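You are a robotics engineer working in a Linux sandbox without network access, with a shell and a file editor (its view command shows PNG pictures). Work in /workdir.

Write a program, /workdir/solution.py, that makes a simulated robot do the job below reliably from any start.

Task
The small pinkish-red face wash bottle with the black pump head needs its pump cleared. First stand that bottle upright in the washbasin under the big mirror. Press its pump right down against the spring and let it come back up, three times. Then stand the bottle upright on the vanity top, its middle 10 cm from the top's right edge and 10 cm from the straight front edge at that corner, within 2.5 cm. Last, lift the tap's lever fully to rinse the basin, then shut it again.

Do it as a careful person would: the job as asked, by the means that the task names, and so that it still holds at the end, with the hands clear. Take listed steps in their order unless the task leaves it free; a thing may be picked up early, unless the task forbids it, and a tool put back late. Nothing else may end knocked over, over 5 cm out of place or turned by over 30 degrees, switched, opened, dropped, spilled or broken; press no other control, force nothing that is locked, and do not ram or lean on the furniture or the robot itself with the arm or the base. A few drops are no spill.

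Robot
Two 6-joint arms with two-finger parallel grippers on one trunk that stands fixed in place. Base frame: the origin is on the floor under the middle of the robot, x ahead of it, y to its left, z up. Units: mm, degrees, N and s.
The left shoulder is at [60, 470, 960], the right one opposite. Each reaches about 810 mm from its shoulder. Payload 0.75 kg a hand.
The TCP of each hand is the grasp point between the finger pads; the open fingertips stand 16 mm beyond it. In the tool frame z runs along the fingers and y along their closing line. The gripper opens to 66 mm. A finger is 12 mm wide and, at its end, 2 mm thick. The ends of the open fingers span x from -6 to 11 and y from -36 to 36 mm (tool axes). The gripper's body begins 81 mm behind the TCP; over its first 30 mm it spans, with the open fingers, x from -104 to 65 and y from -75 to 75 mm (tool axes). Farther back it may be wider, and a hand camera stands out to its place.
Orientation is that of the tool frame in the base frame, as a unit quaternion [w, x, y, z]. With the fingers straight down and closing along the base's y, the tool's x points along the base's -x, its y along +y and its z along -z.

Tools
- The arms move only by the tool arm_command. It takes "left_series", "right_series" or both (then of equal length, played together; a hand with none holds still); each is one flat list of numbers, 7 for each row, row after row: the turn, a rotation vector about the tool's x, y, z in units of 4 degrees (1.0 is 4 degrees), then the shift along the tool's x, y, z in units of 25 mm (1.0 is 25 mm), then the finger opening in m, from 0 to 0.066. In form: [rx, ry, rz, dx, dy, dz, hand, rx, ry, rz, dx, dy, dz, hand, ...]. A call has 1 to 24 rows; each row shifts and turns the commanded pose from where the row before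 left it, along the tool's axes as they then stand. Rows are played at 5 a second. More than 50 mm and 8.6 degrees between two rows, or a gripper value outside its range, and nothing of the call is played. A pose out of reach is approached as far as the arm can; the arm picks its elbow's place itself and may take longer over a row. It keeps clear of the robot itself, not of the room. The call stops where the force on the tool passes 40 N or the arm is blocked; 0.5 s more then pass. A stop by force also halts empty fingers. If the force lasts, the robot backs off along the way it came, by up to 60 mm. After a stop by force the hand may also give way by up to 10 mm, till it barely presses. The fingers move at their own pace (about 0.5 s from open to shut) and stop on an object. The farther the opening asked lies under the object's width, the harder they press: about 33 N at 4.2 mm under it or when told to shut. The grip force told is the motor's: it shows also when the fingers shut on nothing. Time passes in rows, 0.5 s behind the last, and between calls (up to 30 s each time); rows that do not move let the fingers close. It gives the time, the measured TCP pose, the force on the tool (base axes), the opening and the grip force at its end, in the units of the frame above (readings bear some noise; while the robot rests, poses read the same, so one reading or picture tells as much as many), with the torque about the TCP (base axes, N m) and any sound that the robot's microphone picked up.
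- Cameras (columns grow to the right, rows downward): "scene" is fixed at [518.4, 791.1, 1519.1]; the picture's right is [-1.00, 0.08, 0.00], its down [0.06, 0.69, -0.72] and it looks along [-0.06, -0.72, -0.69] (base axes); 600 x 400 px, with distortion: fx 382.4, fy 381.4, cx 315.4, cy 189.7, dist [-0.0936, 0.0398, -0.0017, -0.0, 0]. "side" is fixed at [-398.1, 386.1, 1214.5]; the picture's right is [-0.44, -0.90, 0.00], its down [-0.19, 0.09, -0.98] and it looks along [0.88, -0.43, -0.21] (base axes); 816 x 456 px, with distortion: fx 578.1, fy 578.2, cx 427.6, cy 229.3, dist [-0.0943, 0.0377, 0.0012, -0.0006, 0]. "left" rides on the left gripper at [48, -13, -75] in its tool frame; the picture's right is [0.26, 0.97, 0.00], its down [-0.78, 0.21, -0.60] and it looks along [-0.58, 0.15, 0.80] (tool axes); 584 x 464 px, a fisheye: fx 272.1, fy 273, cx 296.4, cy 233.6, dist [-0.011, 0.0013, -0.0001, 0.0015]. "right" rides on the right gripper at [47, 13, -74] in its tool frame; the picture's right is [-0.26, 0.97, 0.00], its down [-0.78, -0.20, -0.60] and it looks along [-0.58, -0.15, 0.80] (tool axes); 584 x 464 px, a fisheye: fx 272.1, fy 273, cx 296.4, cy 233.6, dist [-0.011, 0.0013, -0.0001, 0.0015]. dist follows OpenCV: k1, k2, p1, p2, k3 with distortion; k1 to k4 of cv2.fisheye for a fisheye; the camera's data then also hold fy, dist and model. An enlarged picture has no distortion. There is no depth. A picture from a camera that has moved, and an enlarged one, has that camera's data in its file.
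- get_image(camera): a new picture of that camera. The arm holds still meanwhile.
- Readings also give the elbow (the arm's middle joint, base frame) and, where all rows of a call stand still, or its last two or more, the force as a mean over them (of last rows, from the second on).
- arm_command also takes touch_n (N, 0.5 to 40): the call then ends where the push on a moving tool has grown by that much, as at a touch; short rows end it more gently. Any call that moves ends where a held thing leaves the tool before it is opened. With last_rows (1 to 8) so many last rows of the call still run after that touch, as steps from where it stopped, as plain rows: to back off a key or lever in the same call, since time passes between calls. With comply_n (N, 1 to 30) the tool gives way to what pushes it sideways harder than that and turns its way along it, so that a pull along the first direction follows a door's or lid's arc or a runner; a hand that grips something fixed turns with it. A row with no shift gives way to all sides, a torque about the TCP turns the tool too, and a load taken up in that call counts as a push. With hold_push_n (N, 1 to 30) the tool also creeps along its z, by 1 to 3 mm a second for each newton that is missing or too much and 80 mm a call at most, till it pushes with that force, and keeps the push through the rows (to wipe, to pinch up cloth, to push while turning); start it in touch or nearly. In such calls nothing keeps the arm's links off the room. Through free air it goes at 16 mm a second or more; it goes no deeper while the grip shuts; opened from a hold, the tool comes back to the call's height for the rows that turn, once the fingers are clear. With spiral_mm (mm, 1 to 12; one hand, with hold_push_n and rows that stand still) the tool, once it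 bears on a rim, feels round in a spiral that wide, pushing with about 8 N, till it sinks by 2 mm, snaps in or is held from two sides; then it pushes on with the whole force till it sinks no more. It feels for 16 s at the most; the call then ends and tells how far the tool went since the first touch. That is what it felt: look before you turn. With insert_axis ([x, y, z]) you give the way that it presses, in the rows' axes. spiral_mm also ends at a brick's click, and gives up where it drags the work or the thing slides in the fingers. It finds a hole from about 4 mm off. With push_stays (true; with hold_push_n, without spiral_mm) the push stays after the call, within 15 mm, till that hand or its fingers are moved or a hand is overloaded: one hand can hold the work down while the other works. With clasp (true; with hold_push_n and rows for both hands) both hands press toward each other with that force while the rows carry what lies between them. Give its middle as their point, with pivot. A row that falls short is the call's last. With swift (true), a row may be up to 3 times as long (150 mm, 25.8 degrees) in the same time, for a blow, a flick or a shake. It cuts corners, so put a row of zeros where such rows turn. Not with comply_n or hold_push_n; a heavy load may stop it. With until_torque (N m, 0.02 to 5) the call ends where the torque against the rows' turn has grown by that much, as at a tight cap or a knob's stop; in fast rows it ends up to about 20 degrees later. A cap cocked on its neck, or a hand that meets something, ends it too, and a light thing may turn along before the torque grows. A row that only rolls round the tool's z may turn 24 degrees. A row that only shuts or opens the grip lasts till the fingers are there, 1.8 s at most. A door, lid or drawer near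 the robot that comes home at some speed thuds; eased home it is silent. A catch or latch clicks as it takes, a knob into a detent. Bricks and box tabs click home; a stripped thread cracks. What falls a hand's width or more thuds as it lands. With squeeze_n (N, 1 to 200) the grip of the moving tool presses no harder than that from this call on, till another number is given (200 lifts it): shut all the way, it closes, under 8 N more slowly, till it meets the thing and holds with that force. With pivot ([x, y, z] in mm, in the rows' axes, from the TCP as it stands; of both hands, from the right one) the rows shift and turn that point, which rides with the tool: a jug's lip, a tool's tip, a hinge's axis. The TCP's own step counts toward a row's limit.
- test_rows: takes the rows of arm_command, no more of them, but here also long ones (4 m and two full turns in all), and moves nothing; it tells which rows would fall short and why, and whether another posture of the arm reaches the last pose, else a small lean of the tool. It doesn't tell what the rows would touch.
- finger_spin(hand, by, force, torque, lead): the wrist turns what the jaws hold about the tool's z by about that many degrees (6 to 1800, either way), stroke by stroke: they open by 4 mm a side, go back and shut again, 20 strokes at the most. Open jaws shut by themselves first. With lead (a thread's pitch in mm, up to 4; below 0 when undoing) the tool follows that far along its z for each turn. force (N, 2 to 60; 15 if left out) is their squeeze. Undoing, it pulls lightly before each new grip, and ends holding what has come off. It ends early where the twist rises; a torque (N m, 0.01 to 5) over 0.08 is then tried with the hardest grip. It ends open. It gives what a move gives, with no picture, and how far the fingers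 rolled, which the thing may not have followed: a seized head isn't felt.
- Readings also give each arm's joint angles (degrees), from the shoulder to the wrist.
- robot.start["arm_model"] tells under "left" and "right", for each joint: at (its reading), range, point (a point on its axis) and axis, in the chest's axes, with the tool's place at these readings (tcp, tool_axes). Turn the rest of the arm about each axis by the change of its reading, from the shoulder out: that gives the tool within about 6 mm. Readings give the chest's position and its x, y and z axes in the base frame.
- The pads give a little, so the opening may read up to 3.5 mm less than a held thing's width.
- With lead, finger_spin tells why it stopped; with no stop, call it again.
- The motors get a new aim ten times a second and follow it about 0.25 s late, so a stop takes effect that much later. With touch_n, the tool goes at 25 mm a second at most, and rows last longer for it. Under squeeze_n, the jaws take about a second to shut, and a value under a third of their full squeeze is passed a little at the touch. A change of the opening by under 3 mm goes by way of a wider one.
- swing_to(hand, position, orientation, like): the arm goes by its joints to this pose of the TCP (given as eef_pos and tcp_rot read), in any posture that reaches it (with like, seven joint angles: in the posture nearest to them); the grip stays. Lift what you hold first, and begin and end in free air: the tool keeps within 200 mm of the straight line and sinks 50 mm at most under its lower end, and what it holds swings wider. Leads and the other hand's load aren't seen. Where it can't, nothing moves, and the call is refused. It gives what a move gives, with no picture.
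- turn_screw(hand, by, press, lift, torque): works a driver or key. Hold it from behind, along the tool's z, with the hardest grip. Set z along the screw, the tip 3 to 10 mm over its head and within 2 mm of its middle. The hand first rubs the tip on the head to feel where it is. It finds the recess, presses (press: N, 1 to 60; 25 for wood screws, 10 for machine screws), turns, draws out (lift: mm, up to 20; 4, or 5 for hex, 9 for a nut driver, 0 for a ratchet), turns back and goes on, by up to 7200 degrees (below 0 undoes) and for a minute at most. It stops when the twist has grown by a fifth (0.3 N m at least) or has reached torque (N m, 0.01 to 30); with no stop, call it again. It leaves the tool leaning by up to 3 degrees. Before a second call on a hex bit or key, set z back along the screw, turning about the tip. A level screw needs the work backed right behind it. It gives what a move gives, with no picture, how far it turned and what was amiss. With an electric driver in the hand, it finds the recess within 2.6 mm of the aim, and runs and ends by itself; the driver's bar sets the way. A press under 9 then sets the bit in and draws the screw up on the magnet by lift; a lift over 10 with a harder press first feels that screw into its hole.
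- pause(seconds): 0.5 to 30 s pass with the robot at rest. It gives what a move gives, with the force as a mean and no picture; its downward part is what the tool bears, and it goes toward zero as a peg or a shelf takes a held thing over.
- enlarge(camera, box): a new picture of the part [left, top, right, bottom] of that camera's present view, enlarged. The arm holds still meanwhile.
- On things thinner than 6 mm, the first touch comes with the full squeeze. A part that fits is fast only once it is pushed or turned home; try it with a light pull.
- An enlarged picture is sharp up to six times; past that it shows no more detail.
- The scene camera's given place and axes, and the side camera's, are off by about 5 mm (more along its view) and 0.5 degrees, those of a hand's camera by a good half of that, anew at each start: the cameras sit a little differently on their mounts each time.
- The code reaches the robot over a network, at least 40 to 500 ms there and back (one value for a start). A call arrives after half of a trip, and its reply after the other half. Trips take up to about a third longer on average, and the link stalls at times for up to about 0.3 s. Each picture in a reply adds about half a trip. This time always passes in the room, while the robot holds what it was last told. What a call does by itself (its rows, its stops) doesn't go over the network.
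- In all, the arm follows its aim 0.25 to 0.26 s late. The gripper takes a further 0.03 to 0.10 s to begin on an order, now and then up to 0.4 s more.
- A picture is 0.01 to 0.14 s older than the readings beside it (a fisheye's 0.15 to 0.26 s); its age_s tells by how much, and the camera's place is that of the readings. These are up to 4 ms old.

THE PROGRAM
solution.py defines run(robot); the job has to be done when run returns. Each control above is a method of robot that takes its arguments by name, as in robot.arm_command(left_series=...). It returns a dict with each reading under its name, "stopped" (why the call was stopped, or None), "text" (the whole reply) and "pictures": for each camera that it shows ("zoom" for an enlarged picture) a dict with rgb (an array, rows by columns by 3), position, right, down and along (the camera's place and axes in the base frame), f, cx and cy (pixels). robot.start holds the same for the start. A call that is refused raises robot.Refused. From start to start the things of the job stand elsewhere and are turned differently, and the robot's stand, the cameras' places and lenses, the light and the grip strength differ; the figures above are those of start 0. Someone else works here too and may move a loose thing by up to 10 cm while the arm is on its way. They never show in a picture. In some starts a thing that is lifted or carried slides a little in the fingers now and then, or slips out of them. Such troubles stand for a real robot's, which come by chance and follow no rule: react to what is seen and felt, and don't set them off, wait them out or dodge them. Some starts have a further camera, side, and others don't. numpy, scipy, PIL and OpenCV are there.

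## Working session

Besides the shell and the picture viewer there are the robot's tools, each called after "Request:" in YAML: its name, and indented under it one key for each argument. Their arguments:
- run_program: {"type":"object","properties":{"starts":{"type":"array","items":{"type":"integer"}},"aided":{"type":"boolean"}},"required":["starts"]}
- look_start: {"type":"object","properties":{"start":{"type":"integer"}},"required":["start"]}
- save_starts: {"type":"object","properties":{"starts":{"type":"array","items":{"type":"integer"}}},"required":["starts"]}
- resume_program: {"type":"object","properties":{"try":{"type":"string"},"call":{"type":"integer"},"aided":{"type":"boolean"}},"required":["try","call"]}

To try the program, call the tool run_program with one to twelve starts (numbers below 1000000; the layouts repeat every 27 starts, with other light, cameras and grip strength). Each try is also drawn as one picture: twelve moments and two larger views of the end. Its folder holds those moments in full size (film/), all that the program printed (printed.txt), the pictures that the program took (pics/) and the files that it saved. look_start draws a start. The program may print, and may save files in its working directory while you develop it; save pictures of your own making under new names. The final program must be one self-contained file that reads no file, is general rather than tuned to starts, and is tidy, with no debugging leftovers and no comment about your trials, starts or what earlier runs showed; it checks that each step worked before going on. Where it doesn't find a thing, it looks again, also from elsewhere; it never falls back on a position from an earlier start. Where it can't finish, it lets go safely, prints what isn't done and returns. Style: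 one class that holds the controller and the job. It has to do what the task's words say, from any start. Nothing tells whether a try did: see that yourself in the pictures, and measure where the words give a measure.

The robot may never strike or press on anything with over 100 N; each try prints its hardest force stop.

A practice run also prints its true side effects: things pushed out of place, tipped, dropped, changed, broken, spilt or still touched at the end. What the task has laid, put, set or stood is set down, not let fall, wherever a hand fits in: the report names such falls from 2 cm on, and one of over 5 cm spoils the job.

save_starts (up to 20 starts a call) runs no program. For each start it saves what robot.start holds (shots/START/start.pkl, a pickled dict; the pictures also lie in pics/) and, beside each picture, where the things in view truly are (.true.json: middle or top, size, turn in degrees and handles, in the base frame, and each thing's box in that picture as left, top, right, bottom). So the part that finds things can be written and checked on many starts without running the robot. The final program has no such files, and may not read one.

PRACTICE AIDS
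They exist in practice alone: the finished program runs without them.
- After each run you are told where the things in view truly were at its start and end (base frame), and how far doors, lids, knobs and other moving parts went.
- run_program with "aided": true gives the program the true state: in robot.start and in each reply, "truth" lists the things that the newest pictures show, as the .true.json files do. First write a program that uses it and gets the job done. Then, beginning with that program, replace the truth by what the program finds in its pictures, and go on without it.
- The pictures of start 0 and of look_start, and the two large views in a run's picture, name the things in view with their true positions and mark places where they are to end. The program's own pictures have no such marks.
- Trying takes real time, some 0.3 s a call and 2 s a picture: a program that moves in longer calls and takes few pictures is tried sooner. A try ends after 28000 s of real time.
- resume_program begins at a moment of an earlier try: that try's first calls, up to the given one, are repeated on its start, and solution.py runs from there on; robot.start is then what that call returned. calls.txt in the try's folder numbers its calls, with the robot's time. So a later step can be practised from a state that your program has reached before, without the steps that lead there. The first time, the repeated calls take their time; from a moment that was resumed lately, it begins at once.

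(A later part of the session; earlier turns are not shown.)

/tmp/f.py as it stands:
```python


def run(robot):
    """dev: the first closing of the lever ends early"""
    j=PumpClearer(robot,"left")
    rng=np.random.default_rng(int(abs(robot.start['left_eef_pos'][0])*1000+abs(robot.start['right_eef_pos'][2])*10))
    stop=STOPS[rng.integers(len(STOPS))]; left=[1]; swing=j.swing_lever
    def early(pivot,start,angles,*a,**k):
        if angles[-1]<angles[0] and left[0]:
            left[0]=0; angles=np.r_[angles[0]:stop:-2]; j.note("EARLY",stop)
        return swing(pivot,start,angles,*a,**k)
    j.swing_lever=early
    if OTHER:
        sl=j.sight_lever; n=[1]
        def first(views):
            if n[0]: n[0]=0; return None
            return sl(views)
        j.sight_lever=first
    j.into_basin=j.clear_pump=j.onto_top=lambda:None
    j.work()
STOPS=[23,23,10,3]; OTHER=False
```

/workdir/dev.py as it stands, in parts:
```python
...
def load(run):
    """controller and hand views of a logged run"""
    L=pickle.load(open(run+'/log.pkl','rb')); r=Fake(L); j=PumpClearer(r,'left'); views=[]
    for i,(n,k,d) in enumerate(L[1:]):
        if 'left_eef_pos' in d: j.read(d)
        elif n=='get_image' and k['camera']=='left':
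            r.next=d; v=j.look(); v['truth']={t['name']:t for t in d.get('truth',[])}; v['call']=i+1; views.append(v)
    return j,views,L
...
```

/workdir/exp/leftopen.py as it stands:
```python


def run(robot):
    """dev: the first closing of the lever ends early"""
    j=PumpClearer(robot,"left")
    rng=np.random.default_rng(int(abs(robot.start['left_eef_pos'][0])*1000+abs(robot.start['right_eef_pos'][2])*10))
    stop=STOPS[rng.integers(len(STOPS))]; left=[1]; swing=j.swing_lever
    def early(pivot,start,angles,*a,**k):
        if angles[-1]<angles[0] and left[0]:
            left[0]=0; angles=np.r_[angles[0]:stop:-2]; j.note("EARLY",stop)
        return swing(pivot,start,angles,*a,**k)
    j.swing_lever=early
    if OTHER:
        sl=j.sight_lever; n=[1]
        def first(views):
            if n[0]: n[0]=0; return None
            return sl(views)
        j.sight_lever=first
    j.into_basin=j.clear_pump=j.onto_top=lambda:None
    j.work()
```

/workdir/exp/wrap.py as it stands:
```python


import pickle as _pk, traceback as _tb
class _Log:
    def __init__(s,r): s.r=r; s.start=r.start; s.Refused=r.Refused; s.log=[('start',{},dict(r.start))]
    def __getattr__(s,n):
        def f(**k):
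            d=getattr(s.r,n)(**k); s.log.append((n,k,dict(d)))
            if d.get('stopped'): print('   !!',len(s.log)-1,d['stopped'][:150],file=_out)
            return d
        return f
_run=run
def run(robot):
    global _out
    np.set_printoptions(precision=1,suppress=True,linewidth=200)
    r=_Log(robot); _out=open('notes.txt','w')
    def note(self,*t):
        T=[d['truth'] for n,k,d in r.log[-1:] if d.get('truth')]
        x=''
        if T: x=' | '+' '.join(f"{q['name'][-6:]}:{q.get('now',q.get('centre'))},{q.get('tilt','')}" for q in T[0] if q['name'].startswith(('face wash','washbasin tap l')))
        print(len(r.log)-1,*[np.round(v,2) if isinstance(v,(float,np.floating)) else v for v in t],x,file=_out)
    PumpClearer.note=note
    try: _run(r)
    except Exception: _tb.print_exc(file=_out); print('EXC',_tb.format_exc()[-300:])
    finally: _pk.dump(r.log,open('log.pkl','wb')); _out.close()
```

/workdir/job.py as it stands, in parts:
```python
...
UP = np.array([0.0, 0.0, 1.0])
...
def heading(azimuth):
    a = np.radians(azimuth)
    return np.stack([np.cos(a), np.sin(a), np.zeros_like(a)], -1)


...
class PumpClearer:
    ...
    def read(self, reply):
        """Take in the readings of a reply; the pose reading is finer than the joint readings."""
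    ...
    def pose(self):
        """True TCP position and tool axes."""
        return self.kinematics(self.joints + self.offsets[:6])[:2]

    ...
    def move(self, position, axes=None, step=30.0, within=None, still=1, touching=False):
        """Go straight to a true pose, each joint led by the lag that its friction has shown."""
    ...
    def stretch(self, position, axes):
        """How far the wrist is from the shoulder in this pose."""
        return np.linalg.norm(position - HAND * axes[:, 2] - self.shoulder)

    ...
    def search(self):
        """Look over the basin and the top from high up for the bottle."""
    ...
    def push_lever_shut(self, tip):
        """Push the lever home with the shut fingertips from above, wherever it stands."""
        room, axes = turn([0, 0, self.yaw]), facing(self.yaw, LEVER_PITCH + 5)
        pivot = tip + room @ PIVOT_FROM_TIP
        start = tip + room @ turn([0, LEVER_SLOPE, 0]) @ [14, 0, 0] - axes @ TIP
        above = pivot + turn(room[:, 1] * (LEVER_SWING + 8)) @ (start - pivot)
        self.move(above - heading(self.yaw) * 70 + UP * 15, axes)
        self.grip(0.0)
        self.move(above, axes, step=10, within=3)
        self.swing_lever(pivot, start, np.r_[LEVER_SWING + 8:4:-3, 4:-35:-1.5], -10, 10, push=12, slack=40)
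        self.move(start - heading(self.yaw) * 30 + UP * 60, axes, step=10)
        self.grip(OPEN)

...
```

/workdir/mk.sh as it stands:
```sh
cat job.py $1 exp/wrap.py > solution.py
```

Request:
run_program:
  starts: [5,9,1,12]
  aided: true

```text
start 5: the program ran to its end; ended at 163 s after 95 calls; force stops 0; side effects: none; picture: runs/019_start5/film.png
truly, at the start (base frame, mm): face wash bottle middle [581.0, -37.0, 898.0], turned -125.0 degrees; washbasin top [538.0, 295.0, 722.0], turned -90.0 degrees; face wash bottle pump middle [575.0, -33.0, 992.0], slid to -0.0 (shut 0.0, open 13.0); vanity right top top [550.0, -100.0, 830.0], turned -90.0 degrees; washbasin tap lever middle [727.0, 298.0, 937.0], turned to -0.0 degrees (shut 0.0, open 28.0); deodorant can cap middle [574.0, -548.0, 961.0], turned -80.0 degrees; lotion bottle pump middle [617.0, -426.0, 993.0], slid to -0.0 (shut 0.0, open 13.0); sun spray bottle cap middle [568.0, -638.0, 946.0], turned -90.0 degrees; deodorant can cap middle [568.0, -462.0, 856.0], turned -90.0 degrees; deodorant can middle [574.0, -548.0, 863.0], turned -80.0 degrees; hairspray can cap middle [672.0, -550.0, 951.0], turned -90.0 degrees; lotion bottle pump middle [716.0, -418.0, 1033.0], slid to -0.0 (shut 0.0, open 13.0); sun spray bottle middle [568.0, -638.0, 856.0], turned -90.0 degrees; deodorant can middle [568.0, -462.0, 811.0], turned -90.0 degrees; lotion bottle middle [624.0, -428.0, 866.0], turned -105.0 degrees
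truly, at the end (base frame, mm): face wash bottle middle [581.0, -37.0, 898.0], turned -125.0 degrees; washbasin top [538.0, 295.0, 722.0], turned -90.0 degrees; face wash bottle pump middle [575.0, -33.0, 992.0], slid to -0.0 (shut 0.0, open 13.0); vanity right top top [550.0, -100.0, 830.0], turned -90.0 degrees; washbasin tap lever middle [727.0, 298.0, 937.0], turned to -0.0 degrees (shut 0.0, open 28.0); deodorant can cap middle [574.0, -548.0, 961.0], turned -80.0 degrees; lotion bottle pump middle [617.0, -426.0, 993.0], slid to -0.0 (shut 0.0, open 13.0); sun spray bottle cap middle [568.0, -638.0, 946.0], turned -90.0 degrees; deodorant can cap middle [568.0, -462.0, 856.0], turned -90.0 degrees; deodorant can middle [574.0, -548.0, 863.0], turned -80.0 degrees; hairspray can cap middle [672.0, -550.0, 951.0], turned -90.0 degrees; lotion bottle pump middle [716.0, -418.0, 1033.0], slid to -0.0 (shut 0.0, open 13.0); sun spray bottle middle [568.0, -638.0, 856.0], turned -90.0 degrees; deodorant can middle [568.0, -462.0, 811.0], turned -90.0 degrees; lotion bottle middle [624.0, -428.0, 866.0], turned -105.0 degrees
truly, parts that move: face wash bottle pump slides from 0 (shut) to 13 (open) mm: -0 at the start, -0 to -0 on the way, -0 at the end; washbasin tap lever turns from 0 (shut) to 28 (open) degrees: -0 at the start, -0 to 28 on the way, -0 at the end; lotion bottle pump slides from 0 (shut) to 13 (open) mm: -0 at the start, -0 to -0 on the way, -0 at the end; hand lotion bottle pump slides from 0 (shut) to 13 (open) mm: -0 at the start, -0 to -0 on the way, -0 at the end; hair claw jaw turns from 0 (shut) to 50 (open) degrees: -0 at the start, -0 to -0 on the way, -0 at the end; micellar water bottle pump slides from 0 (shut) to 13 (open) mm: -0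 at the start, -0 to -0 on the way, -0 at the end; mouth rinse bottle flip lid turns from 0 (shut) to 150 (open) degrees: -0 at the start, -0 to -0 on the way, -0 at the end; hand soap bottle pump slides from 0 (shut) to 13 (open) mm: -0 at the start, -0 to -0 on the way, -0 at the end

start 9: the program ran to its end; ended at 140 s after 99 calls; force stops 0; side effects: none; picture: runs/019_start9/film.png
truly, at the start (base frame, mm): face wash bottle middle [584.0, -42.0, 898.0], turned 85.0 degrees; washbasin top [538.0, 295.0, 722.0], turned -90.0 degrees; face wash bottle pump middle [591.0, -43.0, 992.0], slid to -0.0 (shut 0.0, open 13.0); vanity right top top [550.0, -100.0, 830.0], turned -90.0 degrees; washbasin tap lever middle [727.0, 298.0, 937.0], turned to -0.0 degrees (shut 0.0, open 28.0); deodorant can cap middle [574.0, -548.0, 961.0], turned -80.0 degrees; lotion bottle pump middle [617.0, -426.0, 993.0], slid to -0.0 (shut 0.0, open 13.0); sun spray bottle cap middle [568.0, -638.0, 946.0], turned -90.0 degrees; deodorant can cap middle [568.0, -462.0, 856.0], turned -90.0 degrees; deodorant can middle [574.0, -548.0, 863.0], turned -80.0 degrees; hairspray can cap middle [672.0, -550.0, 951.0], turned -90.0 degrees; lotion bottle pump middle [716.0, -418.0, 1033.0], slid to -0.0 (shut 0.0, open 13.0); sun spray bottle middle [568.0, -638.0, 856.0], turned -90.0 degrees; deodorant can middle [568.0, -462.0, 811.0], turned -90.0 degrees; lotion bottle middle [624.0, -428.0, 866.0], turned -105.0 degrees
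truly, at the end (base frame, mm): face wash bottle middle [584.0, -42.0, 898.0], turned 85.0 degrees; washbasin top [538.0, 295.0, 722.0], turned -90.0 degrees; face wash bottle pump middle [591.0, -43.0, 992.0], slid to -0.0 (shut 0.0, open 13.0); vanity right top top [550.0, -100.0, 830.0], turned -90.0 degrees; washbasin tap lever middle [727.0, 298.0, 937.0], turned to -0.0 degrees (shut 0.0, open 28.0); deodorant can cap middle [574.0, -548.0, 961.0], turned -80.0 degrees; lotion bottle pump middle [617.0, -426.0, 993.0], slid to -0.0 (shut 0.0, open 13.0); sun spray bottle cap middle [568.0, -638.0, 946.0], turned -90.0 degrees; deodorant can cap middle [568.0, -462.0, 856.0], turned -90.0 degrees; deodorant can middle [574.0, -548.0, 863.0], turned -80.0 degrees; hairspray can cap middle [672.0, -550.0, 951.0], turned -90.0 degrees; lotion bottle pump middle [716.0, -418.0, 1033.0], slid to -0.0 (shut 0.0, open 13.0); sun spray bottle middle [568.0, -638.0, 856.0], turned -90.0 degrees; deodorant can middle [568.0, -462.0, 811.0], turned -90.0 degrees; lotion bottle middle [624.0, -428.0, 866.0], turned -105.0 degrees
truly, parts that move: face wash bottle pump slides from 0 (shut) to 13 (open) mm: -0 at the start, -0 to -0 on the way, -0 at the end; washbasin tap lever turns from 0 (shut) to 28 (open) degrees: -0 at the start, -0 to 28 on the way, -0 at the end; lotion bottle pump slides from 0 (shut) to 13 (open) mm: -0 at the start, -0 to -0 on the way, -0 at the end; hair claw jaw turns from 0 (shut) to 50 (open) degrees: -0 at the start, -0 to -0 on the way, -0 at the end; hand lotion bottle pump slides from 0 (shut) to 13 (open) mm: -0 at the start, -0 to -0 on the way, -0 at the end; micellar water bottle pump slides from 0 (shut) to 13 (open) mm: -0 at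 the start, -0 to -0 on the way, -0 at the end; mouth rinse bottle flip lid turns from 0 (shut) to 150 (open) degrees: -0 at the start, -0 to -0 on the way, -0 at the end; hand soap bottle pump slides from 0 (shut) to 13 (open) mm: -0 at the start, -0 to -0 on the way, -0 at the end

start 1: the program ran to its end; ended at 144 s after 94 calls; force stops 1, the hardest at 46 N; side effects: none; picture: runs/019_start1/film.png
truly, at the start (base frame, mm): face wash bottle middle [533.0, -34.0, 898.0], turned 3.0 degrees; washbasin top [488.0, 295.0, 722.0], turned -90.0 degrees; face wash bottle pump middle [533.0, -41.0, 992.0], slid to -0.0 (shut 0.0, open 13.0); vanity right top top [500.0, -100.0, 830.0], turned -90.0 degrees; washbasin tap lever middle [677.0, 298.0, 937.0], turned to -0.0 degrees (shut 0.0, open 28.0); deodorant can cap middle [524.0, -548.0, 961.0], turned -80.0 degrees; lotion bottle pump middle [567.0, -426.0, 993.0], slid to -0.0 (shut 0.0, open 13.0); sun spray bottle cap middle [518.0, -638.0, 946.0], turned -90.0 degrees; deodorant can cap middle [518.0, -462.0, 856.0], turned -90.0 degrees; deodorant can middle [524.0, -548.0, 863.0], turned -80.0 degrees; hairspray can cap middle [622.0, -550.0, 951.0], turned -90.0 degrees; lotion bottle pump middle [666.0, -418.0, 1033.0], slid to -0.0 (shut 0.0, open 13.0); lotion bottle middle [574.0, -428.0, 866.0], turned -105.0 degrees; sun spray bottle middle [518.0, -638.0, 856.0], turned -90.0 degrees; deodorant can middle [518.0, -462.0, 811.0], turned -90.0 degrees; dry shampoo can cap middle [678.0, -605.0, 991.0], turned -90.0 degrees
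truly, at the end (base frame, mm): face wash bottle middle [533.0, -34.0, 898.0], turned 3.0 degrees; washbasin top [488.0, 295.0, 722.0], turned -90.0 degrees; face wash bottle pump middle [533.0, -41.0, 992.0], slid to -0.0 (shut 0.0, open 13.0); vanity right top top [500.0, -100.0, 830.0], turned -90.0 degrees; washbasin tap lever middle [677.0, 298.0, 937.0], turned to -0.0 degrees (shut 0.0, open 28.0); deodorant can cap middle [524.0, -548.0, 961.0], turned -80.0 degrees; lotion bottle pump middle [567.0, -426.0, 993.0], slid to -0.0 (shut 0.0, open 13.0); sun spray bottle cap middle [518.0, -638.0, 946.0], turned -90.0 degrees; deodorant can cap middle [518.0, -462.0, 856.0], turned -90.0 degrees; deodorant can middle [524.0, -548.0, 863.0], turned -80.0 degrees; hairspray can cap middle [622.0, -550.0, 951.0], turned -90.0 degrees; lotion bottle pump middle [666.0, -418.0, 1033.0], slid to -0.0 (shut 0.0, open 13.0); lotion bottle middle [574.0, -428.0, 866.0], turned -105.0 degrees; sun spray bottle middle [518.0, -638.0, 856.0], turned -90.0 degrees; deodorant can middle [518.0, -462.0, 811.0], turned -90.0 degrees; dry shampoo can cap middle [678.0, -605.0, 991.0], turned -90.0 degrees
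truly, parts that move: face wash bottle pump slides from 0 (shut) to 13 (open) mm: -0 at the start, -0 to -0 on the way, -0 at the end; washbasin tap lever turns from 0 (shut) to 28 (open) degrees: -0 at the start, -0 to 28 on the way, -0 at the end; lotion bottle pump slides from 0 (shut) to 13 (open) mm: -0 at the start, -0 to -0 on the way, -0 at the end; hair claw jaw turns from 0 (shut) to 50 (open) degrees: -0 at the start, -0 to -0 on the way, -0 at the end; hand lotion bottle pump slides from 0 (shut) to 13 (open) mm: -0 at the start, -0 to -0 on the way, -0 at the end; micellar water bottle pump slides from 0 (shut) to 13 (open) mm: -0 at the start, -0 to -0 on the way, -0 at the end; mouth rinse bottle flip lid turns from 0 (shut) to 150 (open) degrees: -0 at the start, -0 to -0 on the way, -0 at the end; hand soap bottle pump slides from 0 (shut) to 13 (open) mm: -0 at the start, -0 to -0 on the way, -0 at the end

start 12: the program ran to its end; ended at 140 s after 91 calls; force stops 3, the hardest at 40 N; side effects: none; picture: runs/019_start12/film.png
truly, at the start (base frame, mm): face wash bottle middle [583.0, -29.0, 898.0], turned -179.0 degrees; washbasin top [538.0, 295.0, 722.0], turned -90.0 degrees; face wash bottle pump middle [583.0, -22.0, 992.0], slid to -0.0 (shut 0.0, open 13.0); vanity right top top [550.0, -100.0, 830.0], turned -90.0 degrees; washbasin tap lever middle [727.0, 298.0, 937.0], turned to -0.0 degrees (shut 0.0, open 28.0); deodorant can cap middle [574.0, -548.0, 961.0], turned -80.0 degrees; lotion bottle pump middle [617.0, -426.0, 993.0], slid to -0.0 (shut 0.0, open 13.0); sun spray bottle cap middle [568.0, -638.0, 946.0], turned -90.0 degrees; deodorant can cap middle [568.0, -462.0, 856.0], turned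 -90.0 degrees; deodorant can middle [574.0, -548.0, 863.0], turned -80.0 degrees; hairspray can cap middle [672.0, -550.0, 951.0], turned -90.0 degrees; lotion bottle pump middle [716.0, -418.0, 1033.0], slid to -0.0 (shut 0.0, open 13.0); sun spray bottle middle [568.0, -638.0, 856.0], turned -90.0 degrees; deodorant can middle [568.0, -462.0, 811.0], turned -90.0 degrees; lotion bottle middle [624.0, -428.0, 866.0], turned -105.0 degrees
truly, at the end (base frame, mm): face wash bottle middle [583.0, -29.0, 898.0], turned -179.0 degrees; washbasin top [538.0, 295.0, 722.0], turned -90.0 degrees; face wash bottle pump middle [583.0, -22.0, 992.0], slid to -0.0 (shut 0.0, open 13.0); vanity right top top [550.0, -100.0, 830.0], turned -90.0 degrees; washbasin tap lever middle [727.0, 298.0, 937.0], turned to -0.0 degrees (shut 0.0, open 28.0); deodorant can cap middle [574.0, -548.0, 961.0], turned -80.0 degrees; lotion bottle pump middle [617.0, -426.0, 993.0], slid to -0.0 (shut 0.0, open 13.0); sun spray bottle cap middle [568.0, -638.0, 946.0], turned -90.0 degrees; deodorant can cap middle [568.0, -462.0, 856.0], turned -90.0 degrees; deodorant can middle [574.0, -548.0, 863.0], turned -80.0 degrees; hairspray can cap middle [672.0, -550.0, 951.0], turned -90.0 degrees; lotion bottle pump middle [716.0, -418.0, 1033.0], slid to -0.0 (shut 0.0, open 13.0); sun spray bottle middle [568.0, -638.0, 856.0], turned -90.0 degrees; deodorant can middle [568.0, -462.0, 811.0], turned -90.0 degrees; lotion bottle middle [624.0, -428.0, 866.0], turned -105.0 degrees
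truly, parts that move: face wash bottle pump slides from 0 (shut) to 13 (open) mm: -0 at the start, -0 to -0 on the way, -0 at the end; washbasin tap lever turns from 0 (shut) to 28 (open) degrees: -0 at the start, -0 to 28 on the way, -0 at the end; lotion bottle pump slides from 0 (shut) to 13 (open) mm: -0 at the start, -0 to -0 on the way, -0 at the end; hand lotion bottle pump slides from 0 (shut) to 13 (open) mm: -0 at the start, -0 to -0 on the way, -0 at the end; hair claw jaw turns from 0 (shut) to 50 (open) degrees: -0 at the start, -0 to -0 on the way, -0 at the end; micellar water bottle pump slides from 0 (shut) to 13 (open) mm: -0 at the start, -0 to -0 on the way, -0 at the end; mouth rinse bottle flip lid turns from 0 (shut) to 150 (open) degrees: -0 at the start, -0 to -0 on the way, -0 at the end; hand soap bottle pump slides from 0 (shut) to 13 (open) mm: -0 at the start, -0 to -0 on the way, -0 at the end
```

```bash
cd /workdir; for r in runs/019_*; do echo $r; grep -v feel $r/notes.txt | tail -n +5 | sed 's/|.*lever:/| /' | cut -c1-110; done; grep -B8 -A6 '!!' runs/019_start12/notes.txt | sed 's/|.*lever:/| /; s/stopped in row.*measured one/STOP/' | cut -c1-130;  grep -B4 -A3 '!!' runs/019_start1/notes.txt | sed 's/|.*lever:/| /; s/stopped in row.*measured one/STOP/' | cut -c1-130
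```

```text
runs/019_start1
30 lever [610.9 314.9 969.9] [-1.7  1.4  0. ] 0.61  | -0.0,
35 lever held 25.5 [ 0.7 -0.2  0.6]  | 0.1,
48 lever up True 24.28  | 28.0,
50 EARLY 23  | 28.0,
50 lever down False 0.0  | 28.0,
59 lever [607.5 301.2 970. ] [ -5.  -12.2   0.1] 0.28  | 28.0,
   !! 62 stopped in row 7 (left hand): the force on the tool passed its limit at 46 N (the readings are from a
83 lever down True 3.54  | -0.0,
91 lever [610.6 314.8 969.9] [-2.   1.4  0. ] 0.65  | -0.0,
91 lever after [-0.3 -0.1 -0. ]  | -0.0,
runs/019_start12
30 lever [649.1 301.8 969. ] [ 0.3 -0.2  0. ] 0.61  | -0.0,
33 lever held 25.5 [ 3.9 -0.7  0.5]  | 0.0,
   !! 45 stopped in row 2 (left hand): the force on the tool passed its limit at 40 N (the readings are from a
45 lever up True 23.44  | 28.0,
47 EARLY 23  | 28.0,
47 lever down False 0.0  | 28.0,
56 lever [639.7 323.6 945.2] [ -9.1  21.6 -23.7] 0.32  | 28.0,
   !! 59 stopped in row 7 (left hand): the force on the tool passed its limit at 40 N (the readings are from a
   !! 60 stopped in row 3 (left hand): the force on the tool passed its limit at 40 N (the readings are from a
80 lever down True 3.66  | -0.0,
88 lever [647.6 301.7 969.2] [-1.2 -0.3  0.3] 0.64  | -0.0,
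88 lever after [-1.5 -0.2  0.2]  | -0.0,
runs/019_start5
30 lever [656.1 291.7 960.1] [ 3.  -1.  -0.8] 0.6  | -0.0,
34 lever held 25.7 [ 0.6 -0.8 -0.7]  | 0.0,
46 lever up True 24.86  | 28.0,
48 EARLY 10  | 28.0,
55 lever down False 13.76  | 15.7,
65 lever [645.3 315.3 934.7] [ -7.8  22.5 -26.2] 0.34  | 15.6,
84 lever down True 3.95  | -0.0,
92 lever [655.7 291.7 960.5] [ 2.6 -1.1 -0.4] 0.62  | -0.0,
92 lever after [-0.4 -0.1  0.3]  | -0.0,
runs/019_start9
30 lever [652.2 308.  962. ] [ 1.9  0.1 -0.6] 0.61  | -0.0,
34 lever held 25.5 [ 0.2 -1.2  2.1]  | 0.1,
47 lever up True 24.28  | 28.0,
49 EARLY 3  | 28.0,
59 lever down False 5.68  | 7.0,
69 lever [635.3 297.1 965.3] [-15.  -10.9   2.8] 0.28  | 6.7,
88 lever down True 3.54  | -0.0,
96 lever [651.7 308.  962.2] [ 1.3  0.1 -0.4] 0.62  | -0.0,
96 lever after [-0.6 -0.   0.2]  | -0.0,
37 feel [ 2.6 -0.2  4. ] [679.5 301.5 981.4] [-27.7   8.7  -1.8] 25.5 None  | 15.5,
38 feel [ 2.1 -0.3  3.4] [684.1 301.6 986.7] [-26.6   8.7  -2.9] 25.5 None  | 21.0,
39 feel [ 1.6 -0.2  3.3] [685.7 301.6 988. ] [-26.8   9.7  -1.9] 25.5 None  | 22.5,
40 feel [1.4 0.  3.1] [687.1 301.4 989.4] [-26.5   9.2  -2.7] 25.5 None  | 24.1,
41 feel [ 0.9 -0.1  2.6] [688.6 301.5 991. ] [-23.1   7.7  -1.9] 25.5 None  | 25.7,
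42 feel [ 0.4 -0.   2.3] [690.3 301.4 992.3] [-27.4   8.8  -2.2] 25.5 None  | 27.5,
43 feel [ 0.8 -0.2  2.9] [691.1 301.6 992.9] [-17.2   5.5   3.3] 25.8 None  | 28.0,
44 feel [ 1.8 -0.1  4. ] [691.2 301.5 992.8] [-28.6   7.1  -0.7] 25.8 None  | 28.0,
   !! 45 stopped in row 2 (left hand): the force on the tool passed its limit at 40 N (the readings are from after the stop); the 
45 feel [ 3.1 -0.1  5. ] [691.2 301.5 992.8] [-8.9  3.  -0.2] 25.8 STOP  | 28.0,
45 lever up True 23.44  | 28.0,
47 EARLY 23  | 28.0,
47 lever down False 0.0  | 28.0,
56 lever [639.7 323.6 945.2] [ -9.1  21.6 -23.7] 0.32  | 28.0,
   !! 59 stopped in row 7 (left hand): the force on the tool passed its limit at 40 N (the readings are from after the stop); the 
   !! 60 stopped in row 3 (left hand): the force on the tool passed its limit at 40 N (the readings are from after the stop); the 
65 feel [  3.4   3.3 -16.1] [ 694.2  298.9 1041.4] [27.5 -9.2  3.7] 0.0 None  | 21.8,
66 feel [ 0.5 -0.9 -3.1] [ 692.1  303.  1025.4] [14.1 -5.7  6.3] 0.0 None  | 21.8,
67 feel [  2.6   1.9 -18.6] [ 685.2  300.2 1037.6] [27.1 -9.4  3. ] 0.0 None  | 21.8,
68 feel [ 0.8 -1.1 -8.6] [ 682.3  303.2 1024. ] [10.4 -4.9  5.5] 0.0 None  | 21.8,
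69 feel [  3.1   0.9 -16.9] [ 675.5  301.1 1028.6] [25.4 -9.7  3. ] 0.0 None  | 21.8,
70 feel [ 0.6 -4.4 -6.3] [ 673.7  306.4 1014. ] [12.8 -4.9  5.3] 0.0 None  | 19.2,
48 lever up True 24.28  | 28.0,
50 EARLY 23  | 28.0,
50 lever down False 0.0  | 28.0,
59 lever [607.5 301.2 970. ] [ -5.  -12.2   0.1] 0.28  | 28.0,
   !! 62 stopped in row 7 (left hand): the force on the tool passed its limit at 46 N (the readings are from after the stop); the 
68 feel [  0.7  -1.6 -19.1] [ 658.7  317.5 1045.3] [18.8 -4.6  1. ] 0.0 None  | 24.3,
69 feel [ -0.2   0.1 -10. ] [ 654.6  315.6 1033.3] [ 4.7 -0.5  6.5] 0.0 None  | 24.3,
70 feel [  0.4  -1.2 -21.6] [ 649.2  316.8 1041.6] [19.4 -6.2  2.1] 0.0 None  | 24.3,
```

```bash
cd /workdir && python3 - <<'E'
import pickle,numpy as np,re,job
np.set_printoptions(precision=1,suppress=True,linewidth=200)
for run,a,b in (('019_start12',55,67),('019_start1',58,69)):
    L=pickle.load(open(f'runs/{run}/log.pkl','rb'))
    class R: start=L[0][2]
    j=job.PumpClearer(R,'left'); j.offsets=np.array(re.search(r'calibrated \[([^\]]*)',open(f'runs/{run}/notes.txt').read()).group(1).split(),float)
    for i in range(a,b):
        n,k,d=L[i]
        if 'left_joint angles' not in d: continue
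        j.read(d); at,ax=j.pose(); lv=[q.get('now') for q in d.get('truth',[]) if q['name'].startswith('washbasin tap l')]
        print(i,n[:5],len(k.get('left_series',[]))//7,at,'pitch',np.degrees(np.arcsin(-ax[2,2])).round(),j.stretch(at,ax).round(),j.force,j.gap,lv,bool(j.stopped))
E
```

```text
55 arm_c 8 [ 608.5  372.4 1028.8] pitch 54.0 505.0 [22.5 -2.8  3.4] 65.7 [28.0] False
57 arm_c 7 [ 632.6  303.4 1040.5] pitch 45.0 513.0 [-18.1   8.7  -4.7] 65.7 [28.0] False
58 arm_c 3 [ 633.   303.1 1040.2] pitch 45.0 514.0 [-14.7   7.2  -3.3] 0.0 [28.0] False
59 arm_c 9 [ 669.2  301.3 1035.6] pitch 46.0 546.0 [13.2 -5.2  5.7] 0.0 [27.9] True
60 arm_c 5 [ 675.6  303.7 1020.5] pitch 48.0 550.0 [27.5 -8.5  4.1] 0.0 [22.1] True
61 arm_c 4 [ 698.9  301.9 1044.2] pitch 44.0 569.0 [-27.4   8.2  -6.9] 0.0 [21.8] False
62 arm_c 3 [ 699.7  301.2 1040.6] pitch 44.0 568.0 [ 4.3 -2.7  7.7] 0.0 [21.8] False
63 arm_c 3 [ 700.2  302.2 1039.9] pitch 44.0 568.0 [-17.1   5.7  -1.5] 0.0 [21.8] False
64 arm_c 3 [ 701.4  302.7 1040.8] pitch 44.0 568.0 [-21.5   5.9  -6.1] 0.0 [21.8] False
65 arm_c 2 [ 694.2  298.9 1041.8] pitch 42.0 559.0 [27.5 -9.2  3.7] 0.0 [21.8] False
66 arm_c 2 [ 692.1  303.  1025.8] pitch 43.0 553.0 [14.1 -5.7  6.3] 0.0 [21.8] False
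58 arm_c 8 [ 570.8  383.6 1026.7] pitch 55.0 472.0 [18.1 -1.9  3.2] 65.6 [28.0] False
60 arm_c 7 [ 592.6  315.6 1043.8] pitch 45.0 479.0 [-15.    8.2  -5.9] 65.6 [28.0] False
61 arm_c 3 [ 593.4  315.6 1044.7] pitch 45.0 480.0 [-14.6   7.3  -5.1] 0.0 [28.0] False
62 arm_c 9 [ 641.5  312.6 1031.6] pitch 45.0 517.0 [-15.9   6.6  -2.9] 0.0 [27.9] True
63 arm_c 4 [ 657.6  317.2 1036.7] pitch 45.0 530.0 [-12.5   3.9  -0.8] 0.0 [24.3] False
64 arm_c 3 [ 662.1  317.2 1034.6] pitch 45.0 532.0 [-17.6   4.9  -2.9] 0.0 [24.3] False
65 arm_c 2 [ 664.7  316.6 1037.7] pitch 44.0 533.0 [-19.3   7.4  -4.5] 0.0 [24.3] False
66 arm_c 2 [ 660.2  317.6 1024.7] pitch 46.0 529.0 [ 5.3 -1.7  5.7] 0.0 [24.3] False
67 arm_c 2 [ 664.1  315.1 1034.5] pitch 44.0 533.0 [-18.7   7.1  -5.3] 0.0 [24.3] False
68 arm_c 2 [ 658.7  317.4 1045.5] pitch 43.0 526.0 [18.8 -4.6  1. ] 0.0 [24.3] False
```

```bash
cd /workdir && python3 - <<'E'
s=open('job.py').read()
a="self.move(above - heading(self.yaw) * 70 + UP * 15, axes)"
assert s.count(a)==1
s=s.replace(a,"self.move(above - axes[:, 2] * 55, axes)")
open('job.py','w').write(s)
E
(cat exp/leftopen.py; echo "STOPS=[23]; OTHER=False") > /tmp/f.py; ./mk.sh /tmp/f.py
```

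```text
(no output)
```

Request:
run_program:
  starts: [1,12]
  aided: true

```text
start 1: the program ran to its end; ended at 141 s after 91 calls; force stops 0; side effects: none; picture: runs/020_start1/film.png
truly, at the start (base frame, mm): face wash bottle middle [533.0, -34.0, 898.0], turned 3.0 degrees; washbasin top [488.0, 295.0, 722.0], turned -90.0 degrees; face wash bottle pump middle [533.0, -41.0, 992.0], slid to -0.0 (shut 0.0, open 13.0); vanity right top top [500.0, -100.0, 830.0], turned -90.0 degrees; washbasin tap lever middle [677.0, 298.0, 937.0], turned to -0.0 degrees (shut 0.0, open 28.0); deodorant can cap middle [524.0, -548.0, 961.0], turned -80.0 degrees; lotion bottle pump middle [567.0, -426.0, 993.0], slid to -0.0 (shut 0.0, open 13.0); sun spray bottle cap middle [518.0, -638.0, 946.0], turned -90.0 degrees; deodorant can cap middle [518.0, -462.0, 856.0], turned -90.0 degrees; deodorant can middle [524.0, -548.0, 863.0], turned -80.0 degrees; hairspray can cap middle [622.0, -550.0, 951.0], turned -90.0 degrees; lotion bottle pump middle [666.0, -418.0, 1033.0], slid to -0.0 (shut 0.0, open 13.0); lotion bottle middle [574.0, -428.0, 866.0], turned -105.0 degrees; sun spray bottle middle [518.0, -638.0, 856.0], turned -90.0 degrees; deodorant can middle [518.0, -462.0, 811.0], turned -90.0 degrees; dry shampoo can cap middle [678.0, -605.0, 991.0], turned -90.0 degrees
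truly, at the end (base frame, mm): face wash bottle middle [533.0, -34.0, 898.0], turned 3.0 degrees; washbasin top [488.0, 295.0, 722.0], turned -90.0 degrees; face wash bottle pump middle [533.0, -41.0, 992.0], slid to -0.0 (shut 0.0, open 13.0); vanity right top top [500.0, -100.0, 830.0], turned -90.0 degrees; washbasin tap lever middle [677.0, 298.0, 937.0], turned to -0.0 degrees (shut 0.0, open 28.0); deodorant can cap middle [524.0, -548.0, 961.0], turned -80.0 degrees; lotion bottle pump middle [567.0, -426.0, 993.0], slid to -0.0 (shut 0.0, open 13.0); sun spray bottle cap middle [518.0, -638.0, 946.0], turned -90.0 degrees; deodorant can cap middle [518.0, -462.0, 856.0], turned -90.0 degrees; deodorant can middle [524.0, -548.0, 863.0], turned -80.0 degrees; hairspray can cap middle [622.0, -550.0, 951.0], turned -90.0 degrees; lotion bottle pump middle [666.0, -418.0, 1033.0], slid to -0.0 (shut 0.0, open 13.0); lotion bottle middle [574.0, -428.0, 866.0], turned -105.0 degrees; sun spray bottle middle [518.0, -638.0, 856.0], turned -90.0 degrees; deodorant can middle [518.0, -462.0, 811.0], turned -90.0 degrees; dry shampoo can cap middle [678.0, -605.0, 991.0], turned -90.0 degrees
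truly, parts that move: face wash bottle pump slides from 0 (shut) to 13 (open) mm: -0 at the start, -0 to -0 on the way, -0 at the end; washbasin tap lever turns from 0 (shut) to 28 (open) degrees: -0 at the start, -0 to 28 on the way, -0 at the end; lotion bottle pump slides from 0 (shut) to 13 (open) mm: -0 at the start, -0 to -0 on the way, -0 at the end; hair claw jaw turns from 0 (shut) to 50 (open) degrees: -0 at the start, -0 to -0 on the way, -0 at the end; hand lotion bottle pump slides from 0 (shut) to 13 (open) mm: -0 at the start, -0 to -0 on the way, -0 at the end; micellar water bottle pump slides from 0 (shut) to 13 (open) mm: -0 at the start, -0 to -0 on the way, -0 at the end; mouth rinse bottle flip lid turns from 0 (shut) to 150 (open) degrees: -0 at the start, -0 to -0 on the way, -0 at the end

start 12: the program ran to its end; ended at 136 s after 88 calls; force stops 0; side effects: none; picture: runs/020_start12/film.png
truly, at the start (base frame, mm): face wash bottle middle [583.0, -29.0, 898.0], turned -179.0 degrees; washbasin top [538.0, 295.0, 722.0], turned -90.0 degrees; face wash bottle pump middle [583.0, -22.0, 992.0], slid to -0.0 (shut 0.0, open 13.0); vanity right top top [550.0, -100.0, 830.0], turned -90.0 degrees; washbasin tap lever middle [727.0, 298.0, 937.0], turned to -0.0 degrees (shut 0.0, open 28.0); deodorant can cap middle [574.0, -548.0, 961.0], turned -80.0 degrees; lotion bottle pump middle [617.0, -426.0, 993.0], slid to -0.0 (shut 0.0, open 13.0); sun spray bottle cap middle [568.0, -638.0, 946.0], turned -90.0 degrees; deodorant can cap middle [568.0, -462.0, 856.0], turned -90.0 degrees; deodorant can middle [574.0, -548.0, 863.0], turned -80.0 degrees; hairspray can cap middle [672.0, -550.0, 951.0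], turned -90.0 degrees; lotion bottle pump middle [716.0, -418.0, 1033.0], slid to -0.0 (shut 0.0, open 13.0); sun spray bottle middle [568.0, -638.0, 856.0], turned -90.0 degrees; deodorant can middle [568.0, -462.0, 811.0], turned -90.0 degrees; lotion bottle middle [624.0, -428.0, 866.0], turned -105.0 degrees
truly, at the end (base frame, mm): face wash bottle middle [583.0, -29.0, 898.0], turned -179.0 degrees; washbasin top [538.0, 295.0, 722.0], turned -90.0 degrees; face wash bottle pump middle [583.0, -22.0, 992.0], slid to -0.0 (shut 0.0, open 13.0); vanity right top top [550.0, -100.0, 830.0], turned -90.0 degrees; washbasin tap lever middle [727.0, 298.0, 937.0], turned to -0.0 degrees (shut 0.0, open 28.0); deodorant can cap middle [574.0, -548.0, 961.0], turned -80.0 degrees; lotion bottle pump middle [617.0, -426.0, 993.0], slid to -0.0 (shut 0.0, open 13.0); sun spray bottle cap middle [568.0, -638.0, 946.0], turned -90.0 degrees; deodorant can cap middle [568.0, -462.0, 856.0], turned -90.0 degrees; deodorant can middle [574.0, -548.0, 863.0], turned -80.0 degrees; hairspray can cap middle [672.0, -550.0, 951.0], turned -90.0 degrees; lotion bottle pump middle [716.0, -418.0, 1033.0], slid to -0.0 (shut 0.0, open 13.0); sun spray bottle middle [568.0, -638.0, 856.0], turned -90.0 degrees; deodorant can middle [568.0, -462.0, 811.0], turned -90.0 degrees; lotion bottle middle [624.0, -428.0, 866.0], turned -105.0 degrees
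truly, parts that move: face wash bottle pump slides from 0 (shut) to 13 (open) mm: -0 at the start, -0 to -0 on the way, -0 at the end; washbasin tap lever turns from 0 (shut) to 28 (open) degrees: -0 at the start, -0 to 28 on the way, -0 at the end; lotion bottle pump slides from 0 (shut) to 13 (open) mm: -0 at the start, -0 to -0 on the way, -0 at the end; hand lotion bottle pump slides from 0 (shut) to 13 (open) mm: -0 at the start, -0 to -0 on the way, -0 at the end; hair claw jaw turns from 0 (shut) to 50 (open) degrees: -0 at the start, -0 to -0 on the way, -0 at the end; micellar water bottle pump slides from 0 (shut) to 13 (open) mm: -0 at the start, -0 to -0 on the way, -0 at the end; mouth rinse bottle flip lid turns from 0 (shut) to 150 (open) degrees: -0 at the start, -0 to -0 on the way, -0 at the end; hand soap bottle pump slides from 0 (shut) to 13 (open) mm: -0 at the start, -0 to -0 on the way, -0 at the end
```

```bash
cd /workdir; cat > margins.py <<'E'
import glob,sys,re,collections,numpy as np
V=collections.defaultdict(list)
for pre in sys.argv[1:]:
  for f in glob.glob(f'runs/{pre}_*/notes.txt'):
    for l in open(f):
        w=l.partition('|')[0].replace('[',' ').replace(']',' ').split(); r=f[5:-10]
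        if len(w)<3: continue
        k=w[1]
        if k in('drain','corner','bottle','sight','at','pump','search'): V[k].append((float(w[-1]),r))
        elif k=='hold': V[k].append((float(w[-2]),r))
        elif k=='calibrated': V['tracks'].append((float(w[-2]),r))
        elif k=='lever' and w[2] not in('up','down','held','after'): V[k].append((float(w[-1]),r))
        elif k=='lever' and w[2]=='up': V['up'].append((float(w[-1]),r))
        elif k=='lever' and w[2]=='after': V['-after'].append((-float(w[-1]),r))
        elif k=='pressed': V['depth'].append((-float(w[-1]),r))
        if k=='at': V['-atmiss'].append((-round(float(np.linalg.norm(np.array(w[-4:-1],float))),1),r))
for k,v in V.items(): v.sort(); print(k.ljust(8),len(v),'median',v[len(v)//2][0],'low',v[:4])
E
python3 margins.py 010 011 015; awk 'length>120{print FILENAME": "FNR": "length": "$0}' job.py | grep -v self.note
```

```text
tracks   24 median 736.0 low [(559.0, '010_start14'), (570.0, '011_start26'), (580.0, '010_start22'), (587.0, '015_start26')]
drain    24 median 0.69 low [(0.62, '011_start3'), (0.62, '015_start3'), (0.63, '010_start16'), (0.66, '010_start14')]
corner   24 median 0.83 low [(0.67, '011_start3'), (0.67, '015_start3'), (0.71, '010_start16'), (0.78, '010_start21')]
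bottle   24 median 0.55 low [(0.5, '010_start15'), (0.5, '011_start102'), (0.51, '011_start15'), (0.52, '010_start16')]
sight    155 median 0.64 low [(0.54, '015_start5'), (0.54, '015_start5'), (0.55, '015_start13'), (0.56, '010_start18')]
at       52 median 0.47 low [(0.33, '015_start13'), (0.36, '011_start15'), (0.38, '010_start15'), (0.4, '010_start15')]
-atmiss  52 median -3.0 low [(-5.9, '011_start15'), (-5.0, '011_start3'), (-4.8, '015_start5'), (-4.4, '010_start23')]
hold     152 median 0.5 low [(0.39, '010_start15'), (0.41, '010_start15'), (0.41, '010_start15'), (0.41, '011_start15')]
pump     24 median 0.54 low [(0.47, '010_start18'), (0.48, '015_start5'), (0.49, '010_start15'), (0.49, '015_start13')]
depth    72 median 12.7 low [(10.8, '010_start21'), (10.8, '010_start21'), (10.9, '015_start19'), (11.0, '010_start21')]
lever    38 median 0.63 low [(0.59, '011_start24'), (0.59, '011_start3'), (0.6, '010_start16'), (0.6, '015_start3')]
up       24 median 24.5 low [(23.71, '010_start17'), (23.77, '015_start13'), (24.04, '011_start26'), (24.06, '010_start20')]
-after   24 median -0.1 low [(-0.67, '010_start22'), (-0.66, '010_start17'), (-0.66, '010_start21'), (-0.65, '010_start14')]
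search   1 median 0.6 low [(0.6, '015_start5')]
job.py: 34: 124: BLACK = np.array([[124, 13.3, 0], [128, 13.3, 0], [132, 13.3, 0], [145, 3.8, 0], [150, 3.8, 0], [160, 12, 0], [163, 12, 0]])
job.py: 144: 122:         miss = np.r_[reply[self.hand + "_eef_pos"] - at, turn_of(Rotation.from_quat([x, y, z, w]).as_matrix() @ turned.T)]
job.py: 543: 121:             foot, axis, value = self.fit_bottle(seeing, middle - axes[best] * heights[best], axes[best], (7, 7, 7, 6, 6))
job.py: 723: 123:         self.move(self.drawn_in(np.r_[min(point[0], self.corner[0] + 80), point[1], self.corner[2] + 200], self.pose()[1]))
job.py: 886: 127:         pictures = [self.look_from(guess + room @ shift, facing(azimuth + self.yaw, pitch)) for shift, azimuth, pitch in views]
```

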